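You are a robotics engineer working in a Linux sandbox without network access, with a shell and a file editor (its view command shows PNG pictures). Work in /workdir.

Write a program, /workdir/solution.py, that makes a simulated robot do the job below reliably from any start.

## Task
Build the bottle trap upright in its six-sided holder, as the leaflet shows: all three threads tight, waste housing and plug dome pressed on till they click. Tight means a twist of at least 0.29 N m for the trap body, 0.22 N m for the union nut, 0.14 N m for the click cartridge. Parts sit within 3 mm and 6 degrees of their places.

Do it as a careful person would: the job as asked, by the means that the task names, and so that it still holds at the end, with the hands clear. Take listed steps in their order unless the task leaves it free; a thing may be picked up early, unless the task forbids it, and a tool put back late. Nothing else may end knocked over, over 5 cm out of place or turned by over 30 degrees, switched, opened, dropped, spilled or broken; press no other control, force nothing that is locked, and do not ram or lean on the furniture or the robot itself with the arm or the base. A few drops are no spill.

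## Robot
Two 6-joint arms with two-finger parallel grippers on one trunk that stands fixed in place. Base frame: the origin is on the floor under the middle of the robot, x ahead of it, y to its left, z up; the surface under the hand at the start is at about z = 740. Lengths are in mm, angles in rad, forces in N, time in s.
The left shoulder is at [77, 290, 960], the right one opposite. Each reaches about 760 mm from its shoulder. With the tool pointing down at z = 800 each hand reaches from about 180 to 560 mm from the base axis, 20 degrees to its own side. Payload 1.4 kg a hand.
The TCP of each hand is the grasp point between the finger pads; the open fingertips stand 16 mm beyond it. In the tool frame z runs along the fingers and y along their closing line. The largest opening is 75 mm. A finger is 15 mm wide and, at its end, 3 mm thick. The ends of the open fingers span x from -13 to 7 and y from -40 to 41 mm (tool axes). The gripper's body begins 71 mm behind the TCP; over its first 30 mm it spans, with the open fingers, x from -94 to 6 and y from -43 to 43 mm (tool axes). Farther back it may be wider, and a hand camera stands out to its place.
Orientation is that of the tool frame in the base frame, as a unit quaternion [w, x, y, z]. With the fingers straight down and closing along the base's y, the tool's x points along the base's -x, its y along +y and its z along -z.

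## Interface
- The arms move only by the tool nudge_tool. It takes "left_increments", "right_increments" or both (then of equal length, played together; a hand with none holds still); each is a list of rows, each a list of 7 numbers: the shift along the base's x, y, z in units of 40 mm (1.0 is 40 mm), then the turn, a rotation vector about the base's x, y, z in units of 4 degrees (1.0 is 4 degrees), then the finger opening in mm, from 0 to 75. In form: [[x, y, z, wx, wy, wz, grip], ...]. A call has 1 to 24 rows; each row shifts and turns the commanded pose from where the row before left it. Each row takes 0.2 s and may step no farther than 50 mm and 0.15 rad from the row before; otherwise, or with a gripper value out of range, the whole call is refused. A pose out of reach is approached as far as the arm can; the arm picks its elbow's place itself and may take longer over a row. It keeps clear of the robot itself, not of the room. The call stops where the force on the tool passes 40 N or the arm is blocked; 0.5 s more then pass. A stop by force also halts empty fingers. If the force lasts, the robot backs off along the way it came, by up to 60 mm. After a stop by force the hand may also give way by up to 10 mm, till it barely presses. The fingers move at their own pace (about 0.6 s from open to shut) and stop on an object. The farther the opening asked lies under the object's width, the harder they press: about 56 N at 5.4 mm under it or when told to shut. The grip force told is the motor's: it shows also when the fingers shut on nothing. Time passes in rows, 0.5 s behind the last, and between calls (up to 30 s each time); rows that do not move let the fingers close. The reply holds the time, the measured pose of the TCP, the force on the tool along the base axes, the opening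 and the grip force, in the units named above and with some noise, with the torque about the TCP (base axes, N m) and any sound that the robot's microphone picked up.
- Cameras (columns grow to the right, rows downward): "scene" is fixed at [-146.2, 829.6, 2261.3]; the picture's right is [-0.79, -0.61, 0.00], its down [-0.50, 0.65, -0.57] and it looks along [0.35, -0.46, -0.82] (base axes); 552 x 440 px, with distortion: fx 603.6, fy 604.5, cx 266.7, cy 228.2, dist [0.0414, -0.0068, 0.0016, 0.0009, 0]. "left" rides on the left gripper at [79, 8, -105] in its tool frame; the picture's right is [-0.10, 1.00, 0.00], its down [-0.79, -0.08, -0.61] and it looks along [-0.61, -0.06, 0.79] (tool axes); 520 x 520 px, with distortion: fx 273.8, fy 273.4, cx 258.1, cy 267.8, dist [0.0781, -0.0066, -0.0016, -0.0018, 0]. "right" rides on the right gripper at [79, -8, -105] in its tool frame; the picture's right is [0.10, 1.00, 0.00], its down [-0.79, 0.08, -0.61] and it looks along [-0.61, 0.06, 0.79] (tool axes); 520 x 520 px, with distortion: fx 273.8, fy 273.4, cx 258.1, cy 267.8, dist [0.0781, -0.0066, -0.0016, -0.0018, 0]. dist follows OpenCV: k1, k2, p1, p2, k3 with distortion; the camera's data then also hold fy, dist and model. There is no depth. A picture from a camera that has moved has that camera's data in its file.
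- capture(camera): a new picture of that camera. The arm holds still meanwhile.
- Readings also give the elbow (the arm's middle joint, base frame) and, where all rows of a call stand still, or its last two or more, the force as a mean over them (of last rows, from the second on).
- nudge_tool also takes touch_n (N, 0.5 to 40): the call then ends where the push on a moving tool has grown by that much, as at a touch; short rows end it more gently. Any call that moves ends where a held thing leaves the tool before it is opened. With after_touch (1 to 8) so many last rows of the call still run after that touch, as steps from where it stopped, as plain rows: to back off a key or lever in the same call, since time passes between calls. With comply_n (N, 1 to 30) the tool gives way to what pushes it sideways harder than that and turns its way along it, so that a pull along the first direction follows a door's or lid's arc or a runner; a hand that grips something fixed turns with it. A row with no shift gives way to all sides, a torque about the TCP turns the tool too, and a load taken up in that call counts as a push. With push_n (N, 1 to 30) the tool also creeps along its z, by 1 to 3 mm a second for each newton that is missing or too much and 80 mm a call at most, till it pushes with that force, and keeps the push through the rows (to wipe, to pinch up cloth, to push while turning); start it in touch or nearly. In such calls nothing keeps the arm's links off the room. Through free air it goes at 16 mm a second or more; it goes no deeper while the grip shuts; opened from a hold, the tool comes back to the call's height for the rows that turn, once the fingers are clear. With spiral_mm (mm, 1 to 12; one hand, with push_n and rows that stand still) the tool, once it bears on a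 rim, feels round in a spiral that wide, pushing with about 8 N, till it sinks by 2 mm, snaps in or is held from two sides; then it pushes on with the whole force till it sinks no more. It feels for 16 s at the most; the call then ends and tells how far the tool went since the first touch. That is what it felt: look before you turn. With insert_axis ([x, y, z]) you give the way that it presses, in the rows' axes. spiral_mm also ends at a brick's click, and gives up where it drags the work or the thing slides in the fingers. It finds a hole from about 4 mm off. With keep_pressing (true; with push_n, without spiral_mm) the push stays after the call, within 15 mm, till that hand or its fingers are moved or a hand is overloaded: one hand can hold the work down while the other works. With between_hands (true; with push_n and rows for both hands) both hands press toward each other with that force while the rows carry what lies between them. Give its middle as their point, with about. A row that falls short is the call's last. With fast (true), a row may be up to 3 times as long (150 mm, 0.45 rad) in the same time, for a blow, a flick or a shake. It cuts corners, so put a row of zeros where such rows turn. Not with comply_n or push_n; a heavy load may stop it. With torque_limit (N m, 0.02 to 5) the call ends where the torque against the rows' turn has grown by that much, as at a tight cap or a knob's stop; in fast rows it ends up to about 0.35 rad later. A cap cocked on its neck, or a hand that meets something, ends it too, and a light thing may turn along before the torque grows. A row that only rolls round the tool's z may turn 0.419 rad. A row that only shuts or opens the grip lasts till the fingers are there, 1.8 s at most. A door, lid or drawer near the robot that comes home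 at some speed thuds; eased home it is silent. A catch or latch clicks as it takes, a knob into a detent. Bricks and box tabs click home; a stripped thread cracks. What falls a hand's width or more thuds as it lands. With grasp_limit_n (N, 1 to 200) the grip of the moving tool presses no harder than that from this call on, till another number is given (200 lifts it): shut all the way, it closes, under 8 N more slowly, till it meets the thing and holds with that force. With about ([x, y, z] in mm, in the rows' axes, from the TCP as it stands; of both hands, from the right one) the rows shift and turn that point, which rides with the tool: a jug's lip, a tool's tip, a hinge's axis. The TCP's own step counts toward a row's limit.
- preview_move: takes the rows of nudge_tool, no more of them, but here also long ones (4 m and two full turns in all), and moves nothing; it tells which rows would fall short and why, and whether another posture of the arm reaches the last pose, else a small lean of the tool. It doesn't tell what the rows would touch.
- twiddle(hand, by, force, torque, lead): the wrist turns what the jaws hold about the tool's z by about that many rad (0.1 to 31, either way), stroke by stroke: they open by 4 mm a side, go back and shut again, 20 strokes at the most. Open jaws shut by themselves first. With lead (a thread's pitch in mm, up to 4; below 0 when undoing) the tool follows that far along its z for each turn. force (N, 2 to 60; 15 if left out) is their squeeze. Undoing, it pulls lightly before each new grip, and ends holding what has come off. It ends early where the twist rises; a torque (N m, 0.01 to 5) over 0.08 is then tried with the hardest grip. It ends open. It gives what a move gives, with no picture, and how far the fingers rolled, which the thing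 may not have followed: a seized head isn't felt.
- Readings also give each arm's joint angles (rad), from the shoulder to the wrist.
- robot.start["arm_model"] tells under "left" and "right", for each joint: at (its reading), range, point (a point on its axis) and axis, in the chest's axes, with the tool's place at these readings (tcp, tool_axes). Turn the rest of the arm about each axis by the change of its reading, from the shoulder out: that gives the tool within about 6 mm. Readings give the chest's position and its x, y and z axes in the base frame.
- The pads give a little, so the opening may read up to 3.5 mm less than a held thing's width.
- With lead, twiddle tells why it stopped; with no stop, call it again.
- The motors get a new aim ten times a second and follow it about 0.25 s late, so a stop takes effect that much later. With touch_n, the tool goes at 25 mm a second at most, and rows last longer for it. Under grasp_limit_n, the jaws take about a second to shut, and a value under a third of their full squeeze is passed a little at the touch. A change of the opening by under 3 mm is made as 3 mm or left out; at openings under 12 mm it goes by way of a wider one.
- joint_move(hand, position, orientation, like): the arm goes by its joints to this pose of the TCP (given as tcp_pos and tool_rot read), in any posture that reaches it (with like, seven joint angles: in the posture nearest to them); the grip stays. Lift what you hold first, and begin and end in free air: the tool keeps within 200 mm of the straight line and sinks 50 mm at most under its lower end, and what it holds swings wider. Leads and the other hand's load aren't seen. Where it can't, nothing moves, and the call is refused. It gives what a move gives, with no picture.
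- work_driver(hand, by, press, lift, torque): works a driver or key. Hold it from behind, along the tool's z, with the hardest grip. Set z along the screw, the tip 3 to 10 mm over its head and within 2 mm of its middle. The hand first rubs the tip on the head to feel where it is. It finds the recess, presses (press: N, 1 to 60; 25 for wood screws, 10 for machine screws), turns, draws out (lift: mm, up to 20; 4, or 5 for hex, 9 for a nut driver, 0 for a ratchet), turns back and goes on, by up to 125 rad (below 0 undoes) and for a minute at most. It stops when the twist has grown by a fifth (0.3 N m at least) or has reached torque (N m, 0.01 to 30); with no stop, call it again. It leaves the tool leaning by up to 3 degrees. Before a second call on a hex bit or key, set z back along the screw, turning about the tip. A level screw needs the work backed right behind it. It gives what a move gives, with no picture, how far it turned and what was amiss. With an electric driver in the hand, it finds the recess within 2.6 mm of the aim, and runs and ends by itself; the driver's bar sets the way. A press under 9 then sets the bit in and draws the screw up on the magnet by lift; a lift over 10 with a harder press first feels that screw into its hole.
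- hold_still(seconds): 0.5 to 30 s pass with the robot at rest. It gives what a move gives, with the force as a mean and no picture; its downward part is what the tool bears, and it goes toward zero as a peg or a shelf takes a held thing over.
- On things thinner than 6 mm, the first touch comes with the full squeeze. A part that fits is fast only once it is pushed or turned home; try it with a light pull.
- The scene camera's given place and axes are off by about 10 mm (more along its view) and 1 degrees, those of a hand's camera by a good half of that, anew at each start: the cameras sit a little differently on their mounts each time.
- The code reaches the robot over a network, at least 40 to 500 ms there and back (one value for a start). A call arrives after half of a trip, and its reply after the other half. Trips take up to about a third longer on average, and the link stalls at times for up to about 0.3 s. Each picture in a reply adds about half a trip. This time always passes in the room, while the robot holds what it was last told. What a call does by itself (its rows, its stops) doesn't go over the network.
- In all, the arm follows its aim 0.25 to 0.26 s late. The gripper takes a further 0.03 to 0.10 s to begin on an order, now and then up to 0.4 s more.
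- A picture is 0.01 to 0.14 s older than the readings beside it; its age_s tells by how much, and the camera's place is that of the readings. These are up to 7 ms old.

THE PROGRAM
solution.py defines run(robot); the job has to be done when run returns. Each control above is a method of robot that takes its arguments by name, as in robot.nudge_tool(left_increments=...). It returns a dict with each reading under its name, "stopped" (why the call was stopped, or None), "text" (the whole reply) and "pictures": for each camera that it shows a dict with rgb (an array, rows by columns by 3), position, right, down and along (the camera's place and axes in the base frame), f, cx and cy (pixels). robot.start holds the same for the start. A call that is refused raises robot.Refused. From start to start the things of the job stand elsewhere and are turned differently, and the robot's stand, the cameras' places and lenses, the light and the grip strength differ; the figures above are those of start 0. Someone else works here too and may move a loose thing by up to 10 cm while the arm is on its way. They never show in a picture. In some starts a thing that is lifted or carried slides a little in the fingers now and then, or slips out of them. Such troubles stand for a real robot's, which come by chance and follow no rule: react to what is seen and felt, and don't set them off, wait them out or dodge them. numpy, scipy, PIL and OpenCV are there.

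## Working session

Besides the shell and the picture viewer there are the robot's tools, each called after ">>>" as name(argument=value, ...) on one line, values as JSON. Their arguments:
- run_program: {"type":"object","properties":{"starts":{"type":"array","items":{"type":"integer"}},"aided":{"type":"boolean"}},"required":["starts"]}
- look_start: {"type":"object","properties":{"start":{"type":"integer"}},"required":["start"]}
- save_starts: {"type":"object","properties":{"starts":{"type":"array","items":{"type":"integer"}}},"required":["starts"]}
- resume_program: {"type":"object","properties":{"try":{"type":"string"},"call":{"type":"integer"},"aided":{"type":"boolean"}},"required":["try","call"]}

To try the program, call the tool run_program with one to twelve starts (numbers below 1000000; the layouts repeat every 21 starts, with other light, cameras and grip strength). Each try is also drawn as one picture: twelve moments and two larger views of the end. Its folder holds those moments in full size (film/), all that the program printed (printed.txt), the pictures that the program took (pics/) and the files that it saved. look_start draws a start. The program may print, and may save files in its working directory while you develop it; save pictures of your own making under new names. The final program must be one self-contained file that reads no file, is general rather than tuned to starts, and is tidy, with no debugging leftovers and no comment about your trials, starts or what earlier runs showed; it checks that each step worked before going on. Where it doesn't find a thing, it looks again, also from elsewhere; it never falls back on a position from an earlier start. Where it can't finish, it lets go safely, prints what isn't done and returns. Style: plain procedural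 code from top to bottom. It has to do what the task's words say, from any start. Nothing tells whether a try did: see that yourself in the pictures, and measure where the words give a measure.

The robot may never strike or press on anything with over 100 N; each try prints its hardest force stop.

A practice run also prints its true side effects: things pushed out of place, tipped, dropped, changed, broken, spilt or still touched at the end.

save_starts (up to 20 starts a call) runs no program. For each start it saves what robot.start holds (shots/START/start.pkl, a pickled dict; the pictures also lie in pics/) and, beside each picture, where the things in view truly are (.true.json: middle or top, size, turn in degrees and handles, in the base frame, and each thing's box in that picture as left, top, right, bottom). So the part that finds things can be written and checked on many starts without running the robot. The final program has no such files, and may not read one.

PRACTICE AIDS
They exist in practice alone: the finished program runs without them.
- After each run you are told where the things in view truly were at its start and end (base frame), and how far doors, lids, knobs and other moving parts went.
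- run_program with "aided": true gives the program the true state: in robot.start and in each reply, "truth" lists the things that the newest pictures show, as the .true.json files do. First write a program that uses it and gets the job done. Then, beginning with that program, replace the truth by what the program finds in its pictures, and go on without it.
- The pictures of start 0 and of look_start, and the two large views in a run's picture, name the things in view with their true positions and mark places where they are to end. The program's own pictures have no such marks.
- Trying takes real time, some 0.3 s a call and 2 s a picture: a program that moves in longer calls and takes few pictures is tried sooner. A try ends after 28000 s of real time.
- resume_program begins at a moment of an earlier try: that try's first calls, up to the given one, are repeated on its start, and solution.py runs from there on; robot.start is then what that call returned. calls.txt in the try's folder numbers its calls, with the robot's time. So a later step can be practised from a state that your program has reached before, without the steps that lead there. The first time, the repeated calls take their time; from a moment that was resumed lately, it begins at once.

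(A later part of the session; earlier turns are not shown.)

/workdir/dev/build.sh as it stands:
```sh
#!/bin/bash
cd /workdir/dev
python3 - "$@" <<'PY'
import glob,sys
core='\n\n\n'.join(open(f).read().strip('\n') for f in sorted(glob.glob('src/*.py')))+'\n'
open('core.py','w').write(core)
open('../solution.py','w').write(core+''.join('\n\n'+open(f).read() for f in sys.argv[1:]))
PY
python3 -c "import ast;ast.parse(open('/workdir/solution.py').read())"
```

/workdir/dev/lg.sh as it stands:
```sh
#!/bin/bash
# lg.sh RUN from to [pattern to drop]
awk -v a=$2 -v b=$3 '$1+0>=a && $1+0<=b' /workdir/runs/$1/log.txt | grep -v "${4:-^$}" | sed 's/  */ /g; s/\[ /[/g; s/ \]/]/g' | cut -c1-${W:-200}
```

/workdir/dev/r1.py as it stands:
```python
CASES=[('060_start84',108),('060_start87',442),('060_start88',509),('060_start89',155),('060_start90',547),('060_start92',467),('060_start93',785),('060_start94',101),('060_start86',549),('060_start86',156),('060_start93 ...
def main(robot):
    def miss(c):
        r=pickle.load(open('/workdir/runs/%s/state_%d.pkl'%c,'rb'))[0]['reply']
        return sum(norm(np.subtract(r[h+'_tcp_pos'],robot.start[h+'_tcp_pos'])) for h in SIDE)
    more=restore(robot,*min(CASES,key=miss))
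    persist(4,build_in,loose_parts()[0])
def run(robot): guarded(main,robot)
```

```bash
cd /workdir/dev; sed -i "1s/.*/CASES=[('071_start109',751),('068_start102',786),('068_start99',201)]/" r1.py; ./build.sh xlog.py r1.py
```

```text
(no output)
```

>>> resume_program(try="071_start109", call=751, aided=true)

```text
start 109: the program ran to its end; ended at 1426 s after 95 calls; force stops 0; side effects: none; picture: runs/074_start109/film.png
truly, at the start (base frame, mm): trap cup middle [582.0, 220.0, 769.0], turned -92.0 degrees; cup seal middle [465.0, -67.0, 756.0], turned -90.0 degrees; dip tube middle [535.0, 350.0, 790.0], turned 80.0 degrees; cone washer middle [461.0, -156.0, 758.0], turned -90.0 degrees; basin gasket middle [565.0, -330.0, 744.0], turned -114.0 degrees; waste strainer middle [386.0, 62.0, 751.0], turned -11.0 degrees; trap body middle [376.0, 333.0, 766.0], turned -132.0 degrees; union nut middle [645.0, 116.0, 752.0], turned 27.0 degrees; waste housing middle [482.0, 447.0, 764.0], turned -172.0 degrees; click cartridge middle [638.0, -213.0, 751.0], turned 82.0 degrees; plug dome middle [599.0, -86.0, 751.0], turned -59.0 degrees
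truly, at the end (base frame, mm): trap cup middle [520.0, 100.0, 777.0], turned -93.0 degrees; cup seal middle [521.0, 100.0, 794.0], turned -42.0 degrees; dip tube middle [520.0, 100.0, 874.0], turned 52.0 degrees; basin gasket middle [521.0, 100.0, 957.0], turned -94.0 degrees; waste strainer middle [521.0, 99.0, 953.0], turned 167.0 degrees; trap body middle [520.0, 91.0, 832.0], turned -91.0 degrees; union nut middle [520.0, 100.0, 868.0], turned 14.0 degrees; waste housing middle [520.0, 100.0, 933.0], turned 149.0 degrees; click cartridge middle [638.0, -213.0, 751.0], turned 82.0 degrees; plug dome middle [599.0, -86.0, 751.0], turned -59.0 degrees; leaflet middle [814.0, 61.0, 873.0], turned -91.0 degrees
```

```bash
cd /workdir/dev; ./sm.sh 074_start109; W=190 ./lg.sh 074_start109 751 900 "reg " | head -70; cat ../runs/074_start109/printed.txt
```

```text
074_start109 | 751 STRAINER FIND@751 mv:strainer L FIND@800 L s.61 | END 846 cpu40
 751 ===== build_in strainer t1245 cpu1
 751 FIND AGAIN strainer [419. 44. 924.] T[strainer [460.0, 82.0] yaw -115.0 tilt 157 z [735.0, 788.0]]
 756 found 2 missing [] strainer 0.74[458. 82. 762.]
 762 found 4 missing [] strainer 0.66[460. 81. 760.]
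 762 found again [456. 79. 770.] [0.32 0.18 -0.93] T[strainer [460.0, 82.0] yaw -115.0 tilt 157 z [735.0, 788.0]]
 762 direct strainer 140 0.00
 762 ===== shift_part strainer t1273 cpu24
 762 move strainer 0.47 [325. 390. 770.]
 762 take strainer left 1 [240. -128. 0.] q2 2.34
 767 resting strainer 14 0.71/91 [2.2 0.5 -0.5] [-0.1 -1.1 7.9] T[strainer [460.0, 82.0] yaw -115.0 tilt 157 z [735.0, 788.0]]
 771 resting strainer 4 0.74/87 [-0.3 -0.6 -0.3] [-1.2 -0.6 -3.8] T[strainer [460.0, 82.0] yaw -115.0 tilt 157 z [735.0, 788.0]]
 781 held strainer 0.68/82 [-0.1 -0. 0.3] [0. -0. -0.] gap 35.0 T[strainer [441.0, 99.0] yaw -115.0 tilt 158 z [778.0, 830.0]]
 781 taken True gap 35.0
 796 lowered 12.5 of 14.0 at [323.6 392.7 775.8] lag [0.8 -1.6 -3.8] F [-2.2, 0.1, 4.6] T [-0.04, -0.01, 0.01] gap 35.0
 800 resting strainer 20 0.27/72 [10.5 -13.9 -0.] [0.8 0.3 -16.9] T[strainer [341.0, 392.0] yaw -143.0 tilt 0 z [740.0, 762.0]]
 800 FIND AGAIN strainer [325. 390. 770.] T[strainer [341.0, 392.0] yaw -143.0 tilt 0 z [740.0, 762.0]]
 807 found 2 missing [] strainer 0.67[338. 392. 753.]
 811 found 4 missing [] strainer 0.72[339. 393. 752.]
 811 found again [339. 393. 741.] [0.01 -0. 1.] T[strainer [341.0, 392.0] yaw -143.0 tilt 0 z [740.0, 762.0]]
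 811 direct strainer 129 0.96
 811 take strainer left 0 [30. 30. 0.] q2 2.62
 813 resting strainer 14 0.68/179 [1.5 0.5 -0.4] [0. 0.1 0.] T[strainer [341.0, 392.0] yaw -143.0 tilt 0 z [740.0, 762.0]]
 817 resting strainer 4 0.58/179 [-0. 0.1 -0.1] [0.1 0.1 -0.] T[strainer [341.0, 392.0] yaw -143.0 tilt 0 z [740.0, 762.0]]
 821 held strainer 0.51/179 [-0.4 -0. 0.] [-0. 0. 0.] gap 58.1 T[strainer [328.0, 385.0] yaw -143.0 tilt 0 z [790.0, 813.0]]
 821 taken True gap 58.1
 821 ===== put_in strainer left t1389 cpu36
 824 watch right [454. -22. 1003.]
 826 see housing 0.67(0.64)/278 moved [0.3 -0.3 -0.2] at [0.3 -0.3 216.8] lean [0.4 0.1] T[housing [520.0, 100.0] yaw 149.0 tilt 0 z [908.0, 957.0]]
 826 see strainer 0.48(0.44)/253 moved [-0.8 0.3 -0.4] at [-5. 0.6 236.5] lean [1.7 -1.4] T[strainer [515.0, 100.0] yaw 167.0 tilt 2 z [976.0, 1000.0]]
 830 see housing 0.64(0.63)/267 moved [0.1 0. -0.] at [0.4 -0.2 216.8] lean [0.5 0.1] T[housing [520.0, 100.0] yaw 149.0 tilt 0 z [908.0, 957.0]]
 830 see strainer 0.49(0.42)/254 moved [0.3 -0.3 -0.3] at [-0. -0.3 225.4] lean [-0.5 0.1] T[strainer [519.0, 100.0] yaw 167.0 tilt 1 z [965.0, 988.0]]
 835 see housing 0.67(0.64)/260 moved [0.3 -0.2 -0.5] at [0.7 -0.5 216.3] lean [0.6 -0.1] T[housing [520.0, 100.0] yaw 149.0 tilt 0 z [908.0, 957.0]]
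 835 see strainer 0.51(0.43)/263 moved [0.2 0.2 -0.2] at [0.3 -0. 219.5] lean [0.1 -0.] T[strainer [520.0, 100.0] yaw 167.0 tilt 1 z [959.0, 982.0]]
 841 lowered 10.2 of 6.0 at [515.9 103.9 976.] lag [1.7 -0.3 1.6] F [3.2, -1.2, 0.9] T [-0.02, 0.03, 0.01] gap 57.5
 844 ===== check_seat strainer left t1425 cpu39
 846 see strainer 0.61(0.48)/268 moved [1. -0.8 0.6] at [1. -0.8 212.6] lean [-0.4 0.9] T[strainer [521.0, 99.0] yaw 167.0 tilt 1 z [941.0, 965.0]]
 846 SEAT strainer 0.61 [1. -0.8 0.6] [-0.4 0.9]
 846 END t1425 cpu40 T[cup [520.0, 100.0] yaw -93.0 tilt 0 z [748.0, 806.0]] T[seal [521.0, 100.0] yaw -42.0 tilt 0 z [792.0, 796.0]] T[body [520.0, 91.0] yaw -91.0 tilt 0 z [796.0, 868.0]] 
```

```bash
cd /workdir/dev; cp -r src /tmp/src_075; ./build.sh xlog.py
```

```text
(no output)
```

>>> run_program(starts=[117,120,121,122,123,124,125,126,127,128,129,130], aided=true)

```text
start 117: the program ran to its end; ended at 1872 s after 1134 calls; force stops 0; side effects: none; picture: runs/075_start117/film.png
truly, at the start (base frame, mm): trap cup middle [748.0, 271.0, 769.0], turned 23.0 degrees; cup seal middle [466.0, -161.0, 756.0], turned -91.0 degrees; dip tube middle [535.0, 270.0, 790.0], turned 67.0 degrees; cone washer middle [462.0, -244.0, 758.0], turned -90.0 degrees; basin gasket middle [364.0, -317.0, 744.0], turned -48.0 degrees; waste strainer middle [386.0, 41.0, 751.0], turned -151.0 degrees; trap body middle [340.0, 181.0, 766.0], turned -10.0 degrees; union nut middle [637.0, 61.0, 752.0], turned 164.0 degrees; waste housing middle [409.0, 378.0, 764.0], turned 4.0 degrees; click cartridge middle [389.0, -304.0, 759.0], turned -93.0 degrees; plug dome middle [576.0, -172.0, 751.0], turned -43.0 degrees
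truly, at the end (base frame, mm): trap cup middle [521.0, 0.0, 777.0], turned -30.0 degrees; dip tube middle [520.0, 0.0, 874.0], turned 20.0 degrees; basin gasket middle [520.0, 0.0, 956.0], turned -64.0 degrees; waste strainer middle [520.0, 0.0, 952.0], turned -175.0 degrees; trap body middle [520.0, -9.0, 832.0], turned -92.0 degrees; union nut middle [521.0, 0.0, 868.0], turned 158.0 degrees; waste housing middle [520.0, 0.0, 933.0], turned -52.0 degrees; click cartridge middle [520.0, 0.0, 955.0], turned 176.0 degrees; plug dome middle [520.0, 0.0, 987.0], turned -26.0 degrees
The trap is built.

start 120: the program ran to its end; ended at 1796 s after 1104 calls; force stops 0; side effects: none; picture: runs/075_start120/film.png
truly, at the start (base frame, mm): trap cup middle [501.0, 322.0, 769.0], turned 36.0 degrees; cup seal middle [467.0, -69.0, 756.0], turned -91.0 degrees; dip tube middle [410.0, 530.0, 790.0], turned -35.0 degrees; cone washer middle [461.0, -156.0, 758.0], turned -91.0 degrees; basin gasket middle [605.0, -370.0, 744.0], turned 109.0 degrees; waste strainer middle [661.0, -137.0, 751.0], turned -71.0 degrees; trap body middle [301.0, 142.0, 766.0], turned 86.0 degrees; union nut middle [401.0, 58.0, 752.0], turned -139.0 degrees; waste housing middle [586.0, 233.0, 764.0], turned -177.0 degrees; click cartridge middle [584.0, 21.0, 751.0], turned -152.0 degrees; plug dome middle [373.0, -339.0, 751.0], turned 124.0 degrees
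truly, at the end (base frame, mm): trap cup middle [521.0, 100.0, 777.0], turned 30.0 degrees; dip tube middle [521.0, 100.0, 874.0], turned -97.0 degrees; basin gasket middle [521.0, 100.0, 956.0], turned 153.0 degrees; waste strainer middle [522.0, 100.0, 952.0], turned -51.0 degrees; trap body middle [521.0, 91.0, 832.0], turned -90.0 degrees; union nut middle [521.0, 100.0, 868.0], turned -134.0 degrees; waste housing middle [521.0, 100.0, 933.0], turned 169.0 degrees; click cartridge middle [521.0, 100.0, 955.0], turned -175.0 degrees; plug dome middle [521.0, 100.0, 987.0], turned 146.0 degrees
The trap is built.

start 121: the program ran to its end; ended at 1748 s after 1258 calls; force stops 0; side effects: none; picture: runs/075_start121/film.png
truly, at the start (base frame, mm): trap cup middle [665.0, 25.0, 769.0], turned -127.0 degrees; cup seal middle [352.0, -305.0, 756.0], turned -135.0 degrees; dip tube middle [467.0, -5.0, 790.0], turned 70.0 degrees; cone washer middle [305.0, -353.0, 758.0], turned -134.0 degrees; basin gasket middle [531.0, -613.0, 744.0], turned -116.0 degrees; trap body middle [475.0, -131.0, 766.0], turned 95.0 degrees; union nut middle [650.0, -86.0, 752.0], turned 148.0 degrees; waste housing middle [659.0, -201.0, 764.0], turned -102.0 degrees; click cartridge middle [434.0, -478.0, 751.0], turned 21.0 degrees; plug dome middle [448.0, -371.0, 751.0], turned 103.0 degrees
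truly, at the end (base frame, mm): trap cup middle [510.0, -226.0, 777.0], turned 165.0 degrees; cup seal middle [508.0, -226.0, 794.0], turned -165.0 degrees; dip tube middle [509.0, -226.0, 874.0], turned 45.0 degrees; basin gasket middle [508.0, -226.0, 956.0], turned -76.0 degrees; waste strainer middle [508.0, -226.0, 952.0], turned -17.0 degrees; trap body middle [503.0, -232.0, 832.0], turned -139.0 degrees; union nut middle [510.0, -226.0, 868.0], turned 140.0 degrees; waste housing middle [509.0, -226.0, 932.0], turned -124.0 degrees; click cartridge middle [509.0, -226.0, 955.0], turned -139.0 degrees; plug dome middle [509.0, -226.0, 987.0], turned 128.0 degrees
The trap is built.

start 122: the program ran to its end; ended at 1539 s after 1007 calls; force stops 0; side effects: none; picture: runs/075_start122/film.png
truly, at the start (base frame, mm): trap cup middle [582.0, 221.0, 769.0], turned -102.0 degrees; cup seal middle [465.0, -167.0, 756.0], turned -90.0 degrees; dip tube middle [466.0, 90.0, 790.0], turned -87.0 degrees; cone washer middle [468.0, -236.0, 758.0], turned -89.0 degrees; basin gasket middle [549.0, -117.0, 744.0], turned 114.0 degrees; waste strainer middle [454.0, -453.0, 751.0], turned 61.0 degrees; trap body middle [322.0, 278.0, 766.0], turned 124.0 degrees; union nut middle [347.0, -34.0, 752.0], turned -46.0 degrees; waste housing middle [407.0, 401.0, 764.0], turned -82.0 degrees; click cartridge middle [573.0, -223.0, 751.0], turned -142.0 degrees; plug dome middle [648.0, -441.0, 751.0], turned 19.0 degrees
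truly, at the end (base frame, mm): trap cup middle [520.0, 0.0, 777.0], turned -150.0 degrees; dip tube middle [519.0, 0.0, 874.0], turned -105.0 degrees; basin gasket middle [520.0, -1.0, 956.0], turned 139.0 degrees; waste strainer middle [519.0, 0.0, 952.0], turned 107.0 degrees; trap body middle [517.0, -8.0, 832.0], turned -105.0 degrees; union nut middle [520.0, 0.0, 868.0], turned -60.0 degrees; waste housing middle [519.0, 0.0, 933.0], turned -128.0 degrees; click cartridge middle [519.0, 0.0, 955.0], turned 176.0 degrees; plug dome middle [519.0, 0.0, 987.0], turned 68.0 degrees
The trap is built.

start 123: the program ran to its end; ended at 1768 s after 1066 calls; force stops 0; side effects: none; picture: runs/075_start123/film.png
truly, at the start (base frame, mm): trap cup middle [498.0, 173.0, 769.0], turned 74.0 degrees; cup seal middle [465.0, -267.0, 756.0], turned -90.0 degrees; dip tube middle [438.0, 327.0, 790.0], turned -125.0 degrees; cone washer middle [465.0, -343.0, 758.0], turned -93.0 degrees; basin gasket middle [378.0, -384.0, 744.0], turned -154.0 degrees; waste strainer middle [620.0, -434.0, 751.0], turned -120.0 degrees; trap body middle [389.0, 166.0, 766.0], turned 91.0 degrees; union nut middle [546.0, 53.0, 752.0], turned -64.0 degrees; waste housing middle [592.0, 291.0, 764.0], turned 80.0 degrees; click cartridge middle [636.0, -319.0, 751.0], turned 142.0 degrees; plug dome middle [583.0, -235.0, 751.0], turned 31.0 degrees
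truly, at the end (base frame, mm): trap cup middle [520.0, -100.0, 777.0], turned 29.0 degrees; dip tube middle [520.0, -100.0, 874.0], turned -171.0 degrees; basin gasket middle [520.0, -100.0, 956.0], turned -131.0 degrees; waste strainer middle [519.0, -100.0, 952.0], turned -84.0 degrees; trap body middle [520.0, -108.0, 832.0], turned -94.0 degrees; union nut middle [520.0, -100.0, 868.0], turned -72.0 degrees; waste housing middle [520.0, -100.0, 932.0], turned -49.0 degrees; click cartridge middle [520.0, -100.0, 955.0], turned 83.0 degrees; plug dome middle [520.0, -100.0, 987.0], turned 55.0 degrees
the cartridge slipped out of the fingers: trying again
The trap is built.

start 124: the program ran to its end; ended at 1801 s after 1048 calls; force stops 0; side effects: none; picture: runs/075_start124/film.png
truly, at the start (base frame, mm): trap cup middle [647.0, 428.0, 769.0], turned 82.0 degrees; cup seal middle [465.0, -67.0, 756.0], turned -90.0 degrees; dip tube middle [522.0, 420.0, 790.0], turned -92.0 degrees; cone washer middle [463.0, -145.0, 758.0], turned -93.0 degrees; basin gasket middle [607.0, -31.0, 744.0], turned -7.0 degrees; waste strainer middle [302.0, -277.0, 751.0], turned 104.0 degrees; trap body middle [423.0, 502.0, 766.0], turned 141.0 degrees; union nut middle [358.0, 261.0, 752.0], turned 175.0 degrees; waste housing middle [365.0, 160.0, 764.0], turned -86.0 degrees; click cartridge middle [410.0, 5.0, 751.0], turned -144.0 degrees; plug dome middle [616.0, -311.0, 751.0], turned 50.0 degrees
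truly, at the end (base frame, mm): trap cup middle [521.0, 100.0, 777.0], turned 30.0 degrees; dip tube middle [521.0, 100.0, 874.0], turned -133.0 degrees; basin gasket middle [521.0, 100.0, 956.0], turned -7.0 degrees; waste strainer middle [521.0, 100.0, 952.0], turned 140.0 degrees; trap body middle [521.0, 92.0, 832.0], turned -89.0 degrees; union nut middle [521.0, 100.0, 868.0], turned 165.0 degrees; waste housing middle [521.0, 100.0, 933.0], turned -77.0 degrees; click cartridge middle [521.0, 100.0, 955.0], turned 98.0 degrees; plug dome middle [521.0, 100.0, 987.0], turned -154.0 degrees
The trap is built.

start 125: the program ran to its end; ended at 943 s after 424 calls; force stops 0; side effects: none; picture: runs/075_start125/film.png
truly, at the start (base frame, mm): trap cup middle [377.0, -185.0, 769.0], turned -69.0 degrees; cup seal middle [357.0, -308.0, 756.0], turned -136.0 degrees; dip tube middle [686.0, 96.0, 790.0], turned 88.0 degrees; cone washer middle [304.0, -354.0, 758.0], turned -135.0 degrees; basin gasket middle [569.0, -334.0, 744.0], turned -137.0 degrees; waste strainer middle [432.0, -448.0, 751.0], turned 163.0 degrees; trap body middle [537.0, -18.0, 766.0], turned 106.0 degrees; union nut middle [445.0, -110.0, 752.0], turned -74.0 degrees; waste housing middle [657.0, -81.0, 764.0], turned -72.0 degrees; click cartridge middle [314.0, -132.0, 751.0], turned -143.0 degrees; plug dome middle [419.0, -580.0, 751.0], turned 13.0 degrees; leaflet middle [717.0, -433.0, 873.0], turned -127.0 degrees
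truly, at the end (base frame, mm): trap cup middle [509.0, -226.0, 777.0], turned -76.0 degrees; cup seal middle [520.0, -227.0, 798.0], turned -154.0 degrees; dip tube middle [686.0, 96.0, 790.0], turned 88.0 degrees; cone washer middle [304.0, -354.0, 758.0], turned -135.0 degrees; basin gasket middle [569.0, -334.0, 744.0], turned -137.0 degrees; waste strainer middle [432.0, -448.0, 751.0], turned 163.0 degrees; trap body middle [537.0, -18.0, 766.0], turned 106.0 degrees; union nut middle [445.0, -110.0, 752.0], turned -74.0 degrees; waste housing middle [657.0, -81.0, 764.0], turned -72.0 degrees; click cartridge middle [314.0, -132.0, 751.0], turned -143.0 degrees; plug dome middle [419.0, -580.0, 751.0], turned 13.0 degrees
the seal doesn't sit in its place: trying again
the seal isn't to be found: trying again
the seal isn't to be found: trying again
the seal isn't to be found: trying again
the seal isn't to be found: trying again
Stopped, as the seal isn't to be found. Not done: seal, body, tube, washer, nut, housing, gasket, strainer, cartridge, dome

start 126: the program ran to its end; ended at 1713 s after 1240 calls; force stops 0; side effects: none; picture: runs/075_start126/film.png
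truly, at the start (base frame, mm): trap cup middle [625.0, -140.0, 769.0], turned -100.0 degrees; cup seal middle [465.0, -167.0, 756.0], turned -90.0 degrees; dip tube middle [521.0, 242.0, 790.0], turned -168.0 degrees; cone washer middle [465.0, -246.0, 758.0], turned -94.0 degrees; basin gasket middle [527.0, -456.0, 744.0], turned 50.0 degrees; waste strainer middle [648.0, -352.0, 751.0], turned -124.0 degrees; trap body middle [323.0, 280.0, 766.0], turned -175.0 degrees; union nut middle [422.0, -81.0, 752.0], turned -147.0 degrees; waste housing middle [505.0, 324.0, 764.0], turned 59.0 degrees; click cartridge middle [747.0, -283.0, 751.0], turned 42.0 degrees; plug dome middle [298.0, -276.0, 751.0], turned -166.0 degrees
truly, at the end (base frame, mm): trap cup middle [520.0, 0.0, 777.0], turned -91.0 degrees; dip tube middle [520.0, 0.0, 874.0], turned 149.0 degrees; basin gasket middle [519.0, 0.0, 956.0], turned 88.0 degrees; waste strainer middle [519.0, 0.0, 952.0], turned -100.0 degrees; trap body middle [520.0, -9.0, 832.0], turned -91.0 degrees; union nut middle [520.0, 0.0, 868.0], turned -138.0 degrees; waste housing middle [520.0, 0.0, 933.0], turned 22.0 degrees; click cartridge middle [520.0, 0.0, 955.0], turned -64.0 degrees; plug dome middle [520.0, 0.0, 987.0], turned -124.0 degrees
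The trap is built.

start 127: the program ran to its end; ended at 1495 s after 1063 calls; force stops 0; side effects: none; picture: runs/075_start127/film.png
truly, at the start (base frame, mm): trap cup middle [553.0, 189.0, 769.0], turned -149.0 degrees; cup seal middle [465.0, -167.0, 756.0], turned -90.0 degrees; dip tube middle [597.0, 370.0, 790.0], turned 178.0 degrees; cone washer middle [469.0, -237.0, 758.0], turned -91.0 degrees; basin gasket middle [352.0, -49.0, 744.0], turned 95.0 degrees; waste strainer middle [397.0, 38.0, 751.0], turned -173.0 degrees; trap body middle [317.0, 142.0, 766.0], turned 79.0 degrees; union nut middle [507.0, 373.0, 752.0], turned 146.0 degrees; waste housing middle [463.0, 271.0, 764.0], turned -91.0 degrees; click cartridge middle [644.0, -232.0, 751.0], turned 151.0 degrees; plug dome middle [672.0, -414.0, 751.0], turned 20.0 degrees
truly, at the end (base frame, mm): trap cup middle [520.0, 0.0, 777.0], turned -150.0 degrees; dip tube middle [520.0, 0.0, 874.0], turned 125.0 degrees; basin gasket middle [520.0, 0.0, 956.0], turned 104.0 degrees; waste strainer middle [521.0, 0.0, 952.0], turned 174.0 degrees; trap body middle [520.0, -8.0, 832.0], turned -90.0 degrees; union nut middle [520.0, 0.0, 868.0], turned 97.0 degrees; waste housing middle [520.0, 0.0, 933.0], turned -123.0 degrees; click cartridge middle [520.0, 0.0, 955.0], turned 166.0 degrees; plug dome middle [520.0, 0.0, 987.0], turned 71.0 degrees
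the body slipped out of the fingers: trying again
The trap is built.

start 128: the program ran to its end; ended at 1615 s after 1039 calls; force stops 0; side effects: none; picture: runs/075_start128/film.png
truly, at the start (base frame, mm): trap cup middle [345.0, 480.0, 769.0], turned 66.0 degrees; cup seal middle [460.0, -67.0, 756.0], turned -90.0 degrees; dip tube middle [500.0, 250.0, 790.0], turned -41.0 degrees; cone washer middle [465.0, -135.0, 758.0], turned -90.0 degrees; basin gasket middle [271.0, -179.0, 744.0], turned 97.0 degrees; waste strainer middle [773.0, -229.0, 751.0], turned -117.0 degrees; trap body middle [365.0, 134.0, 766.0], turned -43.0 degrees; union nut middle [499.0, 351.0, 752.0], turned 89.0 degrees; waste housing middle [709.0, 383.0, 764.0], turned -10.0 degrees; click cartridge middle [545.0, -31.0, 751.0], turned -23.0 degrees; plug dome middle [347.0, -50.0, 751.0], turned -135.0 degrees
truly, at the end (base frame, mm): trap cup middle [520.0, 100.0, 777.0], turned 29.0 degrees; cup seal middle [520.0, 100.0, 794.0], turned -39.0 degrees; dip tube middle [521.0, 100.0, 874.0], turned -74.0 degrees; basin gasket middle [521.0, 99.0, 956.0], turned 150.0 degrees; waste strainer middle [521.0, 99.0, 952.0], turned -90.0 degrees; trap body middle [520.0, 91.0, 832.0], turned -92.0 degrees; union nut middle [520.0, 100.0, 868.0], turned 63.0 degrees; waste housing middle [521.0, 100.0, 933.0], turned 107.0 degrees; click cartridge middle [521.0, 100.0, 955.0], turned 101.0 degrees; plug dome middle [521.0, 100.0, 987.0], turned -113.0 degrees
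the housing slipped out of the fingers: trying again
The trap is built.

start 129: the program ran to its end; ended at 1864 s after 1162 calls; force stops 0; side effects: none; picture: runs/075_start129/film.png
truly, at the start (base frame, mm): trap cup middle [386.0, -95.0, 769.0], turned 112.0 degrees; cup seal middle [356.0, -299.0, 756.0], turned -138.0 degrees; dip tube middle [588.0, -27.0, 790.0], turned 158.0 degrees; cone washer middle [304.0, -353.0, 758.0], turned -135.0 degrees; basin gasket middle [626.0, -97.0, 744.0], turned -161.0 degrees; waste strainer middle [438.0, -432.0, 751.0], turned 71.0 degrees; trap body middle [686.0, -160.0, 766.0], turned -142.0 degrees; union nut middle [402.0, -204.0, 752.0], turned -18.0 degrees; waste housing middle [711.0, -22.0, 764.0], turned 124.0 degrees; click cartridge middle [501.0, -279.0, 759.0], turned -12.0 degrees; plug dome middle [382.0, -580.0, 751.0], turned 155.0 degrees
truly, at the end (base frame, mm): trap cup middle [509.0, -226.0, 777.0], turned 104.0 degrees; dip tube middle [509.0, -226.0, 874.0], turned 130.0 degrees; basin gasket middle [510.0, -226.0, 956.0], turned -174.0 degrees; waste strainer middle [509.0, -227.0, 952.0], turned 93.0 degrees; trap body middle [503.0, -232.0, 832.0], turned -135.0 degrees; union nut middle [509.0, -226.0, 868.0], turned -30.0 degrees; waste housing middle [509.0, -226.0, 933.0], turned 58.0 degrees; click cartridge middle [509.0, -226.0, 955.0], turned -132.0 degrees; plug dome middle [509.0, -226.0, 987.0], turned -151.0 degrees
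The trap is built.

start 130: the program ran to its end; ended at 1516 s after 1164 calls; force stops 0; side effects: none; picture: runs/075_start130/film.png
truly, at the start (base frame, mm): trap cup middle [582.0, 220.0, 769.0], turned -92.0 degrees; cup seal middle [465.0, -67.0, 756.0], turned -90.0 degrees; dip tube middle [535.0, 350.0, 790.0], turned 80.0 degrees; cone washer middle [461.0, -156.0, 758.0], turned -90.0 degrees; basin gasket middle [565.0, -330.0, 744.0], turned -114.0 degrees; waste strainer middle [386.0, 62.0, 751.0], turned -11.0 degrees; trap body middle [376.0, 333.0, 766.0], turned -132.0 degrees; union nut middle [645.0, 116.0, 752.0], turned 27.0 degrees; waste housing middle [482.0, 446.0, 764.0], turned -172.0 degrees; click cartridge middle [638.0, -213.0, 751.0], turned 82.0 degrees; plug dome middle [599.0, -86.0, 751.0], turned -59.0 degrees
truly, at the end (base frame, mm): trap cup middle [521.0, 100.0, 777.0], turned -90.0 degrees; dip tube middle [521.0, 101.0, 874.0], turned 52.0 degrees; basin gasket middle [522.0, 101.0, 956.0], turned -84.0 degrees; waste strainer middle [521.0, 101.0, 952.0], turned -11.0 degrees; trap body middle [520.0, 92.0, 832.0], turned -93.0 degrees; union nut middle [521.0, 100.0, 868.0], turned 9.0 degrees; waste housing middle [521.0, 101.0, 933.0], turned 148.0 degrees; click cartridge middle [521.0, 101.0, 955.0], turned 147.0 degrees; plug dome middle [521.0, 101.0, 987.0], turned -52.0 degrees
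The trap is built.
```

```bash
cd /workdir/dev; ./sm.sh $(cd ../runs; ls -d 075_*); W=200 ./lg.sh 075_start125 150 330 | head -90
```

```text
075_start117 | 86 CUP mv:cartridge l11 l7 L s.63 | 214 SEAL s.46 s.49 | 260 BODY mv:body l8 L s.69 735deg s.65 | 408 TUBE L s.62 | 466 WASHER L s.67 | 524 NUT L s.65 735deg s.78 | 670 HOUSING L click s.57 | 741 GASKET FIND@745 miss@758 s.54 s.55 | 799 STRAINER L s.63 | 849 CARTRIDGE l22 L s.65 1477deg s.64 | 1061 DOME L click s.61 | END 1134 cpu187
075_start120 | 87 CUP L s.71 | 143 SEAL s.52 s.52 | 195 BODY mv:body L L s.67 734deg s.69 | 342 TUBE L s.63 | 404 WASHER L s.77 | 462 NUT L s.70 735deg s.70 | 585 HOUSING L click s.62 | 652 GASKET s.52 s.53 | 712 STRAINER L s.64 | 769 CARTRIDGE mv:cartridge l8 L s.65 1464deg s.76 | 999 DOME mv:dome l6 L click s.49 | END 1104 cpu188
075_start121 | 88 CUP l7 l6 l6 l6 L s.64 | 243 SEAL s.50 s.49 | 274 BODY mv:body l10 mv:body L L s.65 738deg s.60 | 442 TUBE L s.59 | 504 WASHER L s.68 | 565 NUT l21 L s.69 738deg s.77 | 724 HOUSING l1 l1 L click s.64 | 830 GASKET s.58 s.57 | 879 STRAINER mv:strainer FIND@890 miss@901 mv:strainer l10 L s.63 | 971 CARTRIDGE mv:cartridge l11 L s.66 1460deg s.59 | 1195 DOME L click s.57 | END 1258 cpu212
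075_start122 | 85 CUP L s.82 | 132 SEAL s.45 s.46 s.36 s.30 | 176 BODY mv:body L L s.76 755deg s.59 | 299 TUBE L s.74 | 363 WASHER L s.79 | 433 NUT L s.75 734deg s.81 | 571 HOUSING L click s.67 | 642 GASKET s.65 s.64 | 681 STRAINER L s.66 | 727 CARTRIDGE mv:cartridge l10 L s.70 1455deg s.69 | 931 DOME L click s.60 | END 1007 cpu172
075_start123 | 86 CUP l5 L s.77 | 145 SEAL s.63 s.62 | 180 BODY mv:body l9 L s.71 739deg s.64 | 338 TUBE L s.77 | 390 WASHER L s.77 | 448 NUT L s.72 735deg s.70 | 573 HOUSING mv:housing l10 L click s.69 | 666 GASKET s.52 s.52 | 707 STRAINER L s.68 | 761 CARTRIDGE mv:cartridge L !816 TR@816 | 816 CARTRIDGE FIND@816 L s.81 1462deg s.73 | 1004 DOME L click s.61 | END 1066 cpu179
075_start124 | 88 CUP L s.79 | 126 SEAL s.53 s.55 | 155 BODY mv:body l10 mv:body l11 L s.74 743deg s.68 | 332 TUBE L s.60 | 397 WASHER L s.82 | 455 NUT L s.68 735deg s.73 | 584 HOUSING L click s.69 | 638 GASKET s.67 s.68 | 669 STRAINER L s.66 | 726 CARTRIDGE mv:cartridge FIND@730 miss@741 mv:cartridge L L s.78 1458deg s.70 | 943 DOME mv:dome l9 L click s.62 | END 1048 cpu221
075_start125 | 86 CUP L s.73 | 131 SEAL s.14 s.13 s.13 s.12 s.12 TR@181 | 181 SEAL FIND@181 TR@238 | 238 SEAL FIND@238 TR@284 | 284 SEAL FIND@284 TR@330 | 330 SEAL FIND@330 TR@378 | 378 SEAL FIND@378 TR@422 | END 424 cpu962
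075_start126 | 86 CUP FIND@89 miss@99 l7 L s.79 | 190 SEAL s.63 s.64 | 236 BODY mv:body l10 L s.77 740deg s.61 | 392 TUBE L s.69 | 478 WASHER l2 L s.77 | 564 NUT l61 L s.75 734deg s.78 | 748 HOUSING L click s.62 | 807 GASKET s.54 s.53 | 852 STRAINER L s.66 | 914 CARTRIDGE mv:cartridge l11 FIND@948 miss@959 L s.83 1484deg s.72 | 1160 DOME L click s.49 | END 1240 cpu217
075_start127 | 85 CUP L s.76 | 136 SEAL s.52 s.54 | 179 BODY mv:body !198 TR@198 | 198 BODY FIND@198 L s.69 733deg s.63 | 299 TUBE L s.68 | 368 WASHER L s.79 | 435 NUT L s.77 734deg s.81 | 574 HOUSING L click s.61 | 655 GASKET s.60 s.61 | 692 STRAINER L s.66 | 743 CARTRIDGE mv:cartridge l6 l21 L s.70 1437deg s.65 | 987 DOME L click s.62 | END 1063 cpu201
075_start128 | 87 CUP L s.73 | 139 SEAL s.58 s.56 | 177 BODY mv:body l11 L s.61 732deg s.79 | 302 TUBE L s.67 | 360 WASHER L s.72 | 416 NUT L s.68 737deg s.69 | 537 HOUSING !553 TR@553 | 553 HOUSING FIND@553 mv:housing l11 L click s.59 | 669 GASKET s.60 s.59 | 700 STRAINER mv:strainer l-3 L s.63 | 773 CARTRIDGE mv:cartridge L L s.65 1455deg s.75 | 973 DOME L click s.47 | END 1039 cpu216
075_start129 | 86 CUP mv:cartridge miss@90 mv:cartridge L L s.75 | 172 SEAL s.43 s.43 | 210 BODY mv:body l9 mv:body L L s.70 734deg s.57 | 397 TUBE L s.57 | 459 WASHER l5 L s.65 | 538 NUT L s.69 737deg s.71 | 672 HOUSING mv:housing l11 L click s.65 | 764 GASKET s.61 s.59 | 811 STRAINER L s.67 | 865 CARTRIDGE L s.64 1453deg s.69 | 1050 DOME l2 l2 l2 L click s.58 | END 1162 cpu188
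075_start130 | 88 CUP L s.69 | 141 SEAL s.47 s.49 | 182 BODY mv:body l10 L s.61 733deg s.75 | 330 TUBE L s.49 | 388 WASHER L s.64 | 441 NUT l60 L s.64 743deg s.62 | 616 HOUSING L click s.58 | 685 GASKET s.49 s.48 | 722 STRAINER L s.61 | 767 CARTRIDGE mv:cartridge l8 l21 l21 l22 l22 L s.64 1473deg s.54 | 1103 DOME L click s.46 | END 1164 cpu187
 150 reg r [-0.6 0.5 0.5] 0.83/210
 150 reg l [-2.9 -1.3 1.8] 0.54/247
 150 see cup 0.76(0.60)/308 moved [0.1 0. -0.1] at [0.1 0. 65.9] lean [0.4 -0.2] T[cup [509.0, -226.0] yaw -75.0 tilt 0 z [748.0, 806.0]]
 150 see seal 0.81(0.76)/192 moved [-0.9 -1. 1.2] at [-2.2 0.9 89.5] lean [-0.3 0.5] T[seal [507.0, -225.0] yaw -156.0 tilt 0 z [829.0, 834.0]]
 156 reg r [-0.6 0.2 -0.1] 0.79/183
 156 reg l [-2.7 -1.3 1.7] 0.50/247
 156 see cup 0.68(0.52)/273 moved [0.3 0. -0.1] at [0.4 0. 65.8] lean [0.6 -0.2] T[cup [509.0, -226.0] yaw -75.0 tilt 0 z [748.0, 806.0]]
 156 see seal 0.76(0.66)/192 moved [-0.3 -0.1 -0.5] at [-1. -0.2 73.5] lean [0.9 -1.2] T[seal [508.0, -226.0] yaw -156.0 tilt 1 z [813.0, 818.0]]
 162 reg r [-0.5 -0.4 0.2] 0.77/199
 162 reg l [-2.4 -1.2 1.5] 0.48/247
 162 see cup 0.67(0.50)/277 moved [0.1 0.1 -0.2] at [0.5 0.1 65.5] lean [0.7 -0.2] T[cup [509.0, -226.0] yaw -75.0 tilt 0 z [748.0, 806.0]]
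 162 see seal 0.75(0.68)/196 moved [0.5 -0.3 0.1] at [1.9 -0.4 70.8] lean [-0. -0.1] T[seal [511.0, -226.0] yaw -156.0 tilt 1 z [811.0, 816.0]]
 166 reg r [-0.6 -0.3 0.2] 0.75/197
 166 reg l [-2.4 -1.3 1.4] 0.50/247
 166 see cup 0.66(0.48)/275 moved [0.2 0. -0.] at [0.7 0.2 65.5] lean [0.7 -0.1] T[cup [509.0, -226.0] yaw -75.0 tilt 0 z [748.0, 806.0]]
 166 see seal 0.74(0.64)/196 moved [0. 0.1 -0.3] at [1.2 0.1 70.5] lean [0. -0.2] T[seal [510.0, -226.0] yaw -156.0 tilt 1 z [811.0, 816.0]]
 168 ===== flatten_ring seal right t316 cpu83
 170 reg r [-0.1 0.4 0.] 0.82/188
 170 reg l [-2. -1.3 1.3] 0.51/233
 170 see seal 0.14(0.12)/128 moved [5.6 0.8 6.9] at [5.6 0.8 60.9] lean [20.5 0.6] T[seal [520.0, -227.0] yaw -154.0 tilt 46 z [769.0, 828.0]]
 170 SEAT seal 0.14 [5.6 0.8 6.9] [20.5 0.6]
 170 ===== check_seat seal right t316 cpu84
 172 reg r [-0.1 0.4 -0.1] 0.82/188
 172 reg l [-1.9 -1.3 1.3] 0.52/233
 172 see seal 0.13(0.11)/128 moved [5.6 0.9 6.9] at [5.6 0.9 60.9] lean [20.6 0.8] T[seal [520.0, -227.0] yaw -154.0 tilt 46 z [769.0, 828.0]]
 172 SEAT seal 0.13 [5.6 0.9 6.9] [20.6 0.8]
 173 watch right [463. -248. 848.]
 175 reg l [-1.8 -1.3 1.3] 0.52/233
 175 reg r [-1.2 0.3 0.9] 0.52/212
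 175 see seal 0.13(0.05)/117 moved [0.3 -5.4 8.4] at [0.3 -5.4 62.4] lean [0.3 -21.4] T[seal [520.0, -227.0] yaw -154.0 tilt 46 z [769.0, 828.0]]
 175 SEAT seal 0.13 [0.3 -5.4 8.4] [0.3 -21.4]
 176 watch left [492. -130. 838.]
 178 reg r [-1.6 0. 0.7] 0.52/213
 178 reg l [1.7 -1.2 0.4] 0.53/213
 178 see seal 0.12(0.03)/111 moved [2.5 -4.3 7.6] at [2.5 -4.3 61.6] lean [9.2 -17.7] T[seal [520.0, -227.0] yaw -154.0 tilt 46 z [769.0, 828.0]]
 178 SEAT seal 0.12 [2.5 -4.3 7.6] [9.2 -17.7]
 179 watch right [460. -234. 848.]
 181 reg l [1.6 -1.5 0.3] 0.54/214
 181 reg r [-1.2 0.7 0.8] 0.57/205
 181 see seal 0.12(0.08)/107 moved [4.9 4.1 7.2] at [4.9 4.1 61.2] lean [21.2 10.3] T[seal [520.0, -227.0] yaw -154.0 tilt 46 z [769.0, 828.0]]
 181 SEAT seal 0.12 [4.9 4.1 7.2] [21.2 10.3]
 181 TROUBLE the seal doesn't sit in its place
 181 ===== build_in seal t330 cpu89
 181 FIND AGAIN seal [508. -227. 740.] T[seal [520.0, -227.0] yaw -154.0 tilt 46 z [769.0, 828.0]]
 189 found 2 missing ['seal'] seal 0.31
 199 found 6 missing ['seal'] seal 0.15
 238 found 22 missing ['seal'] seal 0.02
 238 found 22 missing ['seal'] seal 0.16 body 0.67[540. -26. 766.] tube 0.59[687. 95. 785.] washer 0.62[303. -354. 759.] nut 0.62[444. -110. 752.] housing 0.77[655. -82. 764.] gasket 0.65[568. -334. 7
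 238 TROUBLE the seal isn't to be found
 238 ===== build_in seal t436 cpu256
 238 FIND AGAIN seal [508. -227. 740.] T[seal [520.0, -227.0] yaw -154.0 tilt 46 z [769.0, 828.0]]
 242 found 2 missing ['seal'] seal 0.28
 250 found 6 missing ['seal'] seal 0.11
 284 found 22 missing ['seal'] seal 0.02
 284 found 22 missing ['seal'] seal 0.03 body 0.69[540. -23. 768.] tube 0.47[685. 98. 787.] washer 0.68[303. -353. 758.] nut 0.63[445. -110. 752.] housing 0.53[653. -86. 767.] gasket 0.72[568. -335. 7
 284 TROUBLE the seal isn't to be found
 284 ===== build_in seal t553 cpu418
 284 FIND AGAIN seal [508. -227. 740.] T[seal [520.0, -227.0] yaw -154.0 tilt 46 z [769.0, 828.0]]
 288 found 2 missing ['seal'] seal 0.17
 296 found 6 missing ['seal'] seal 0.08
 330 found 22 missing ['seal'] seal 0.05
 330 found 22 missing ['seal'] seal 0.05 body 0.68[540. -25. 767.] tube 0.55[687. 94. 786.] washer 0.68[303. -353. 758.] nut 0.61[446. -110. 750.] housing 0.66[660. -80. 761.] gasket 0.72[568. -335. 7
 330 TROUBLE the seal isn't to be found
 330 ===== build_in seal t668 cpu590
 330 FIND AGAIN seal [508. -227. 740.] T[seal [520.0, -227.0] yaw -154.0 tilt 46 z [769.0, 828.0]]
```

```bash
cd /workdir/dev; cat t35.py; W=200 ./lg.sh 075_start125 131 150; python3 t35.py 075_start125 168 509,-226,805 55 161 162 165 166 169 170 174 175
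```

```text
exec(open('lr.py').read())
import sys
# t35.py RUN state x,y,z r k k k ... : raw crops round a point
run,st=sys.argv[1],int(sys.argv[2]); c=np.array(list(map(float,sys.argv[3].split(',')))); r=float(sys.argv[4]); ks=list(map(int,sys.argv[5:]))
load(run,st)
V=[v for v in pics(run,min(ks),max(ks)) if v.k in ks]; ims=[]
for v in V:
    im=crop_draw(v,c,r,[],size=400); cv2.putText(im,'%d %s'%(v.k,v.hand[0]),(3,14),0,.5,(255,255,0),1); ims.append(im)
while len(ims)%4: ims.append(0*ims[0])
cv2.imwrite('a.png',np.vstack([np.hstack(ims[k:k+4]) for k in range(0,len(ims),4)])[...,::-1])
 131 reg r [-0.7 0.5 0.2] 0.66/104
 131 reg l [-1. -1.2 0.7] 0.60/131
 131 see cup 0.73(0.59)/348 moved [1. 0.8 -1.3] at [1. 0.8 35.7] lean [0.4 -0.4] T[cup [509.0, -226.0] yaw -75.0 tilt 0 z [748.0, 806.0]]
 131 SEAT cup 0.73 [1. 0.8 -1.3] [0.4 -0.4]
 131 ===== build_in seal t256 cpu75
 131 direct seal 284 0.94
 131 take seal right 1 [30. 12. 0.] q2 2.20
 135 resting seal 14 0.95/124 [0.8 0.5 -0.4] [0.1 0.1 0.] T[seal [357.0, -308.0] yaw -136.0 tilt 0 z [754.0, 758.0]]
 140 resting seal 4 0.93/105 [0.1 -0.2 0.1] [0.1 0. -0.] T[seal [357.0, -308.0] yaw -136.0 tilt 0 z [754.0, 758.0]]
 144 held seal 0.88/101 [0.1 -0.3 0.3] [-0.8 -0. 0.2] gap 3.0 T[seal [351.0, -310.0] yaw -136.0 tilt 0 z [807.0, 811.0]]
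 144 taken True gap 3.0
 144 ===== put_in seal right t283 cpu79
 148 watch left [461. -138. 848.]
 150 reg r [-0.6 0.5 0.5] 0.83/210
 150 reg l [-2.9 -1.3 1.8] 0.54/247
 150 see cup 0.76(0.60)/308 moved [0.1 0. -0.1] at [0.1 0. 65.9] lean [0.4 -0.2] T[cup [509.0, -226.0] yaw -75.0 tilt 0 z [748.0, 806.0]]
 150 see seal 0.81(0.76)/192 moved [-0.9 -1. 1.2] at [-2.2 0.9 89.5] lean [-0.3 0.5] T[seal [507.0, -225.0] yaw -156.0 tilt 0 z [829.0, 834.0]]
```

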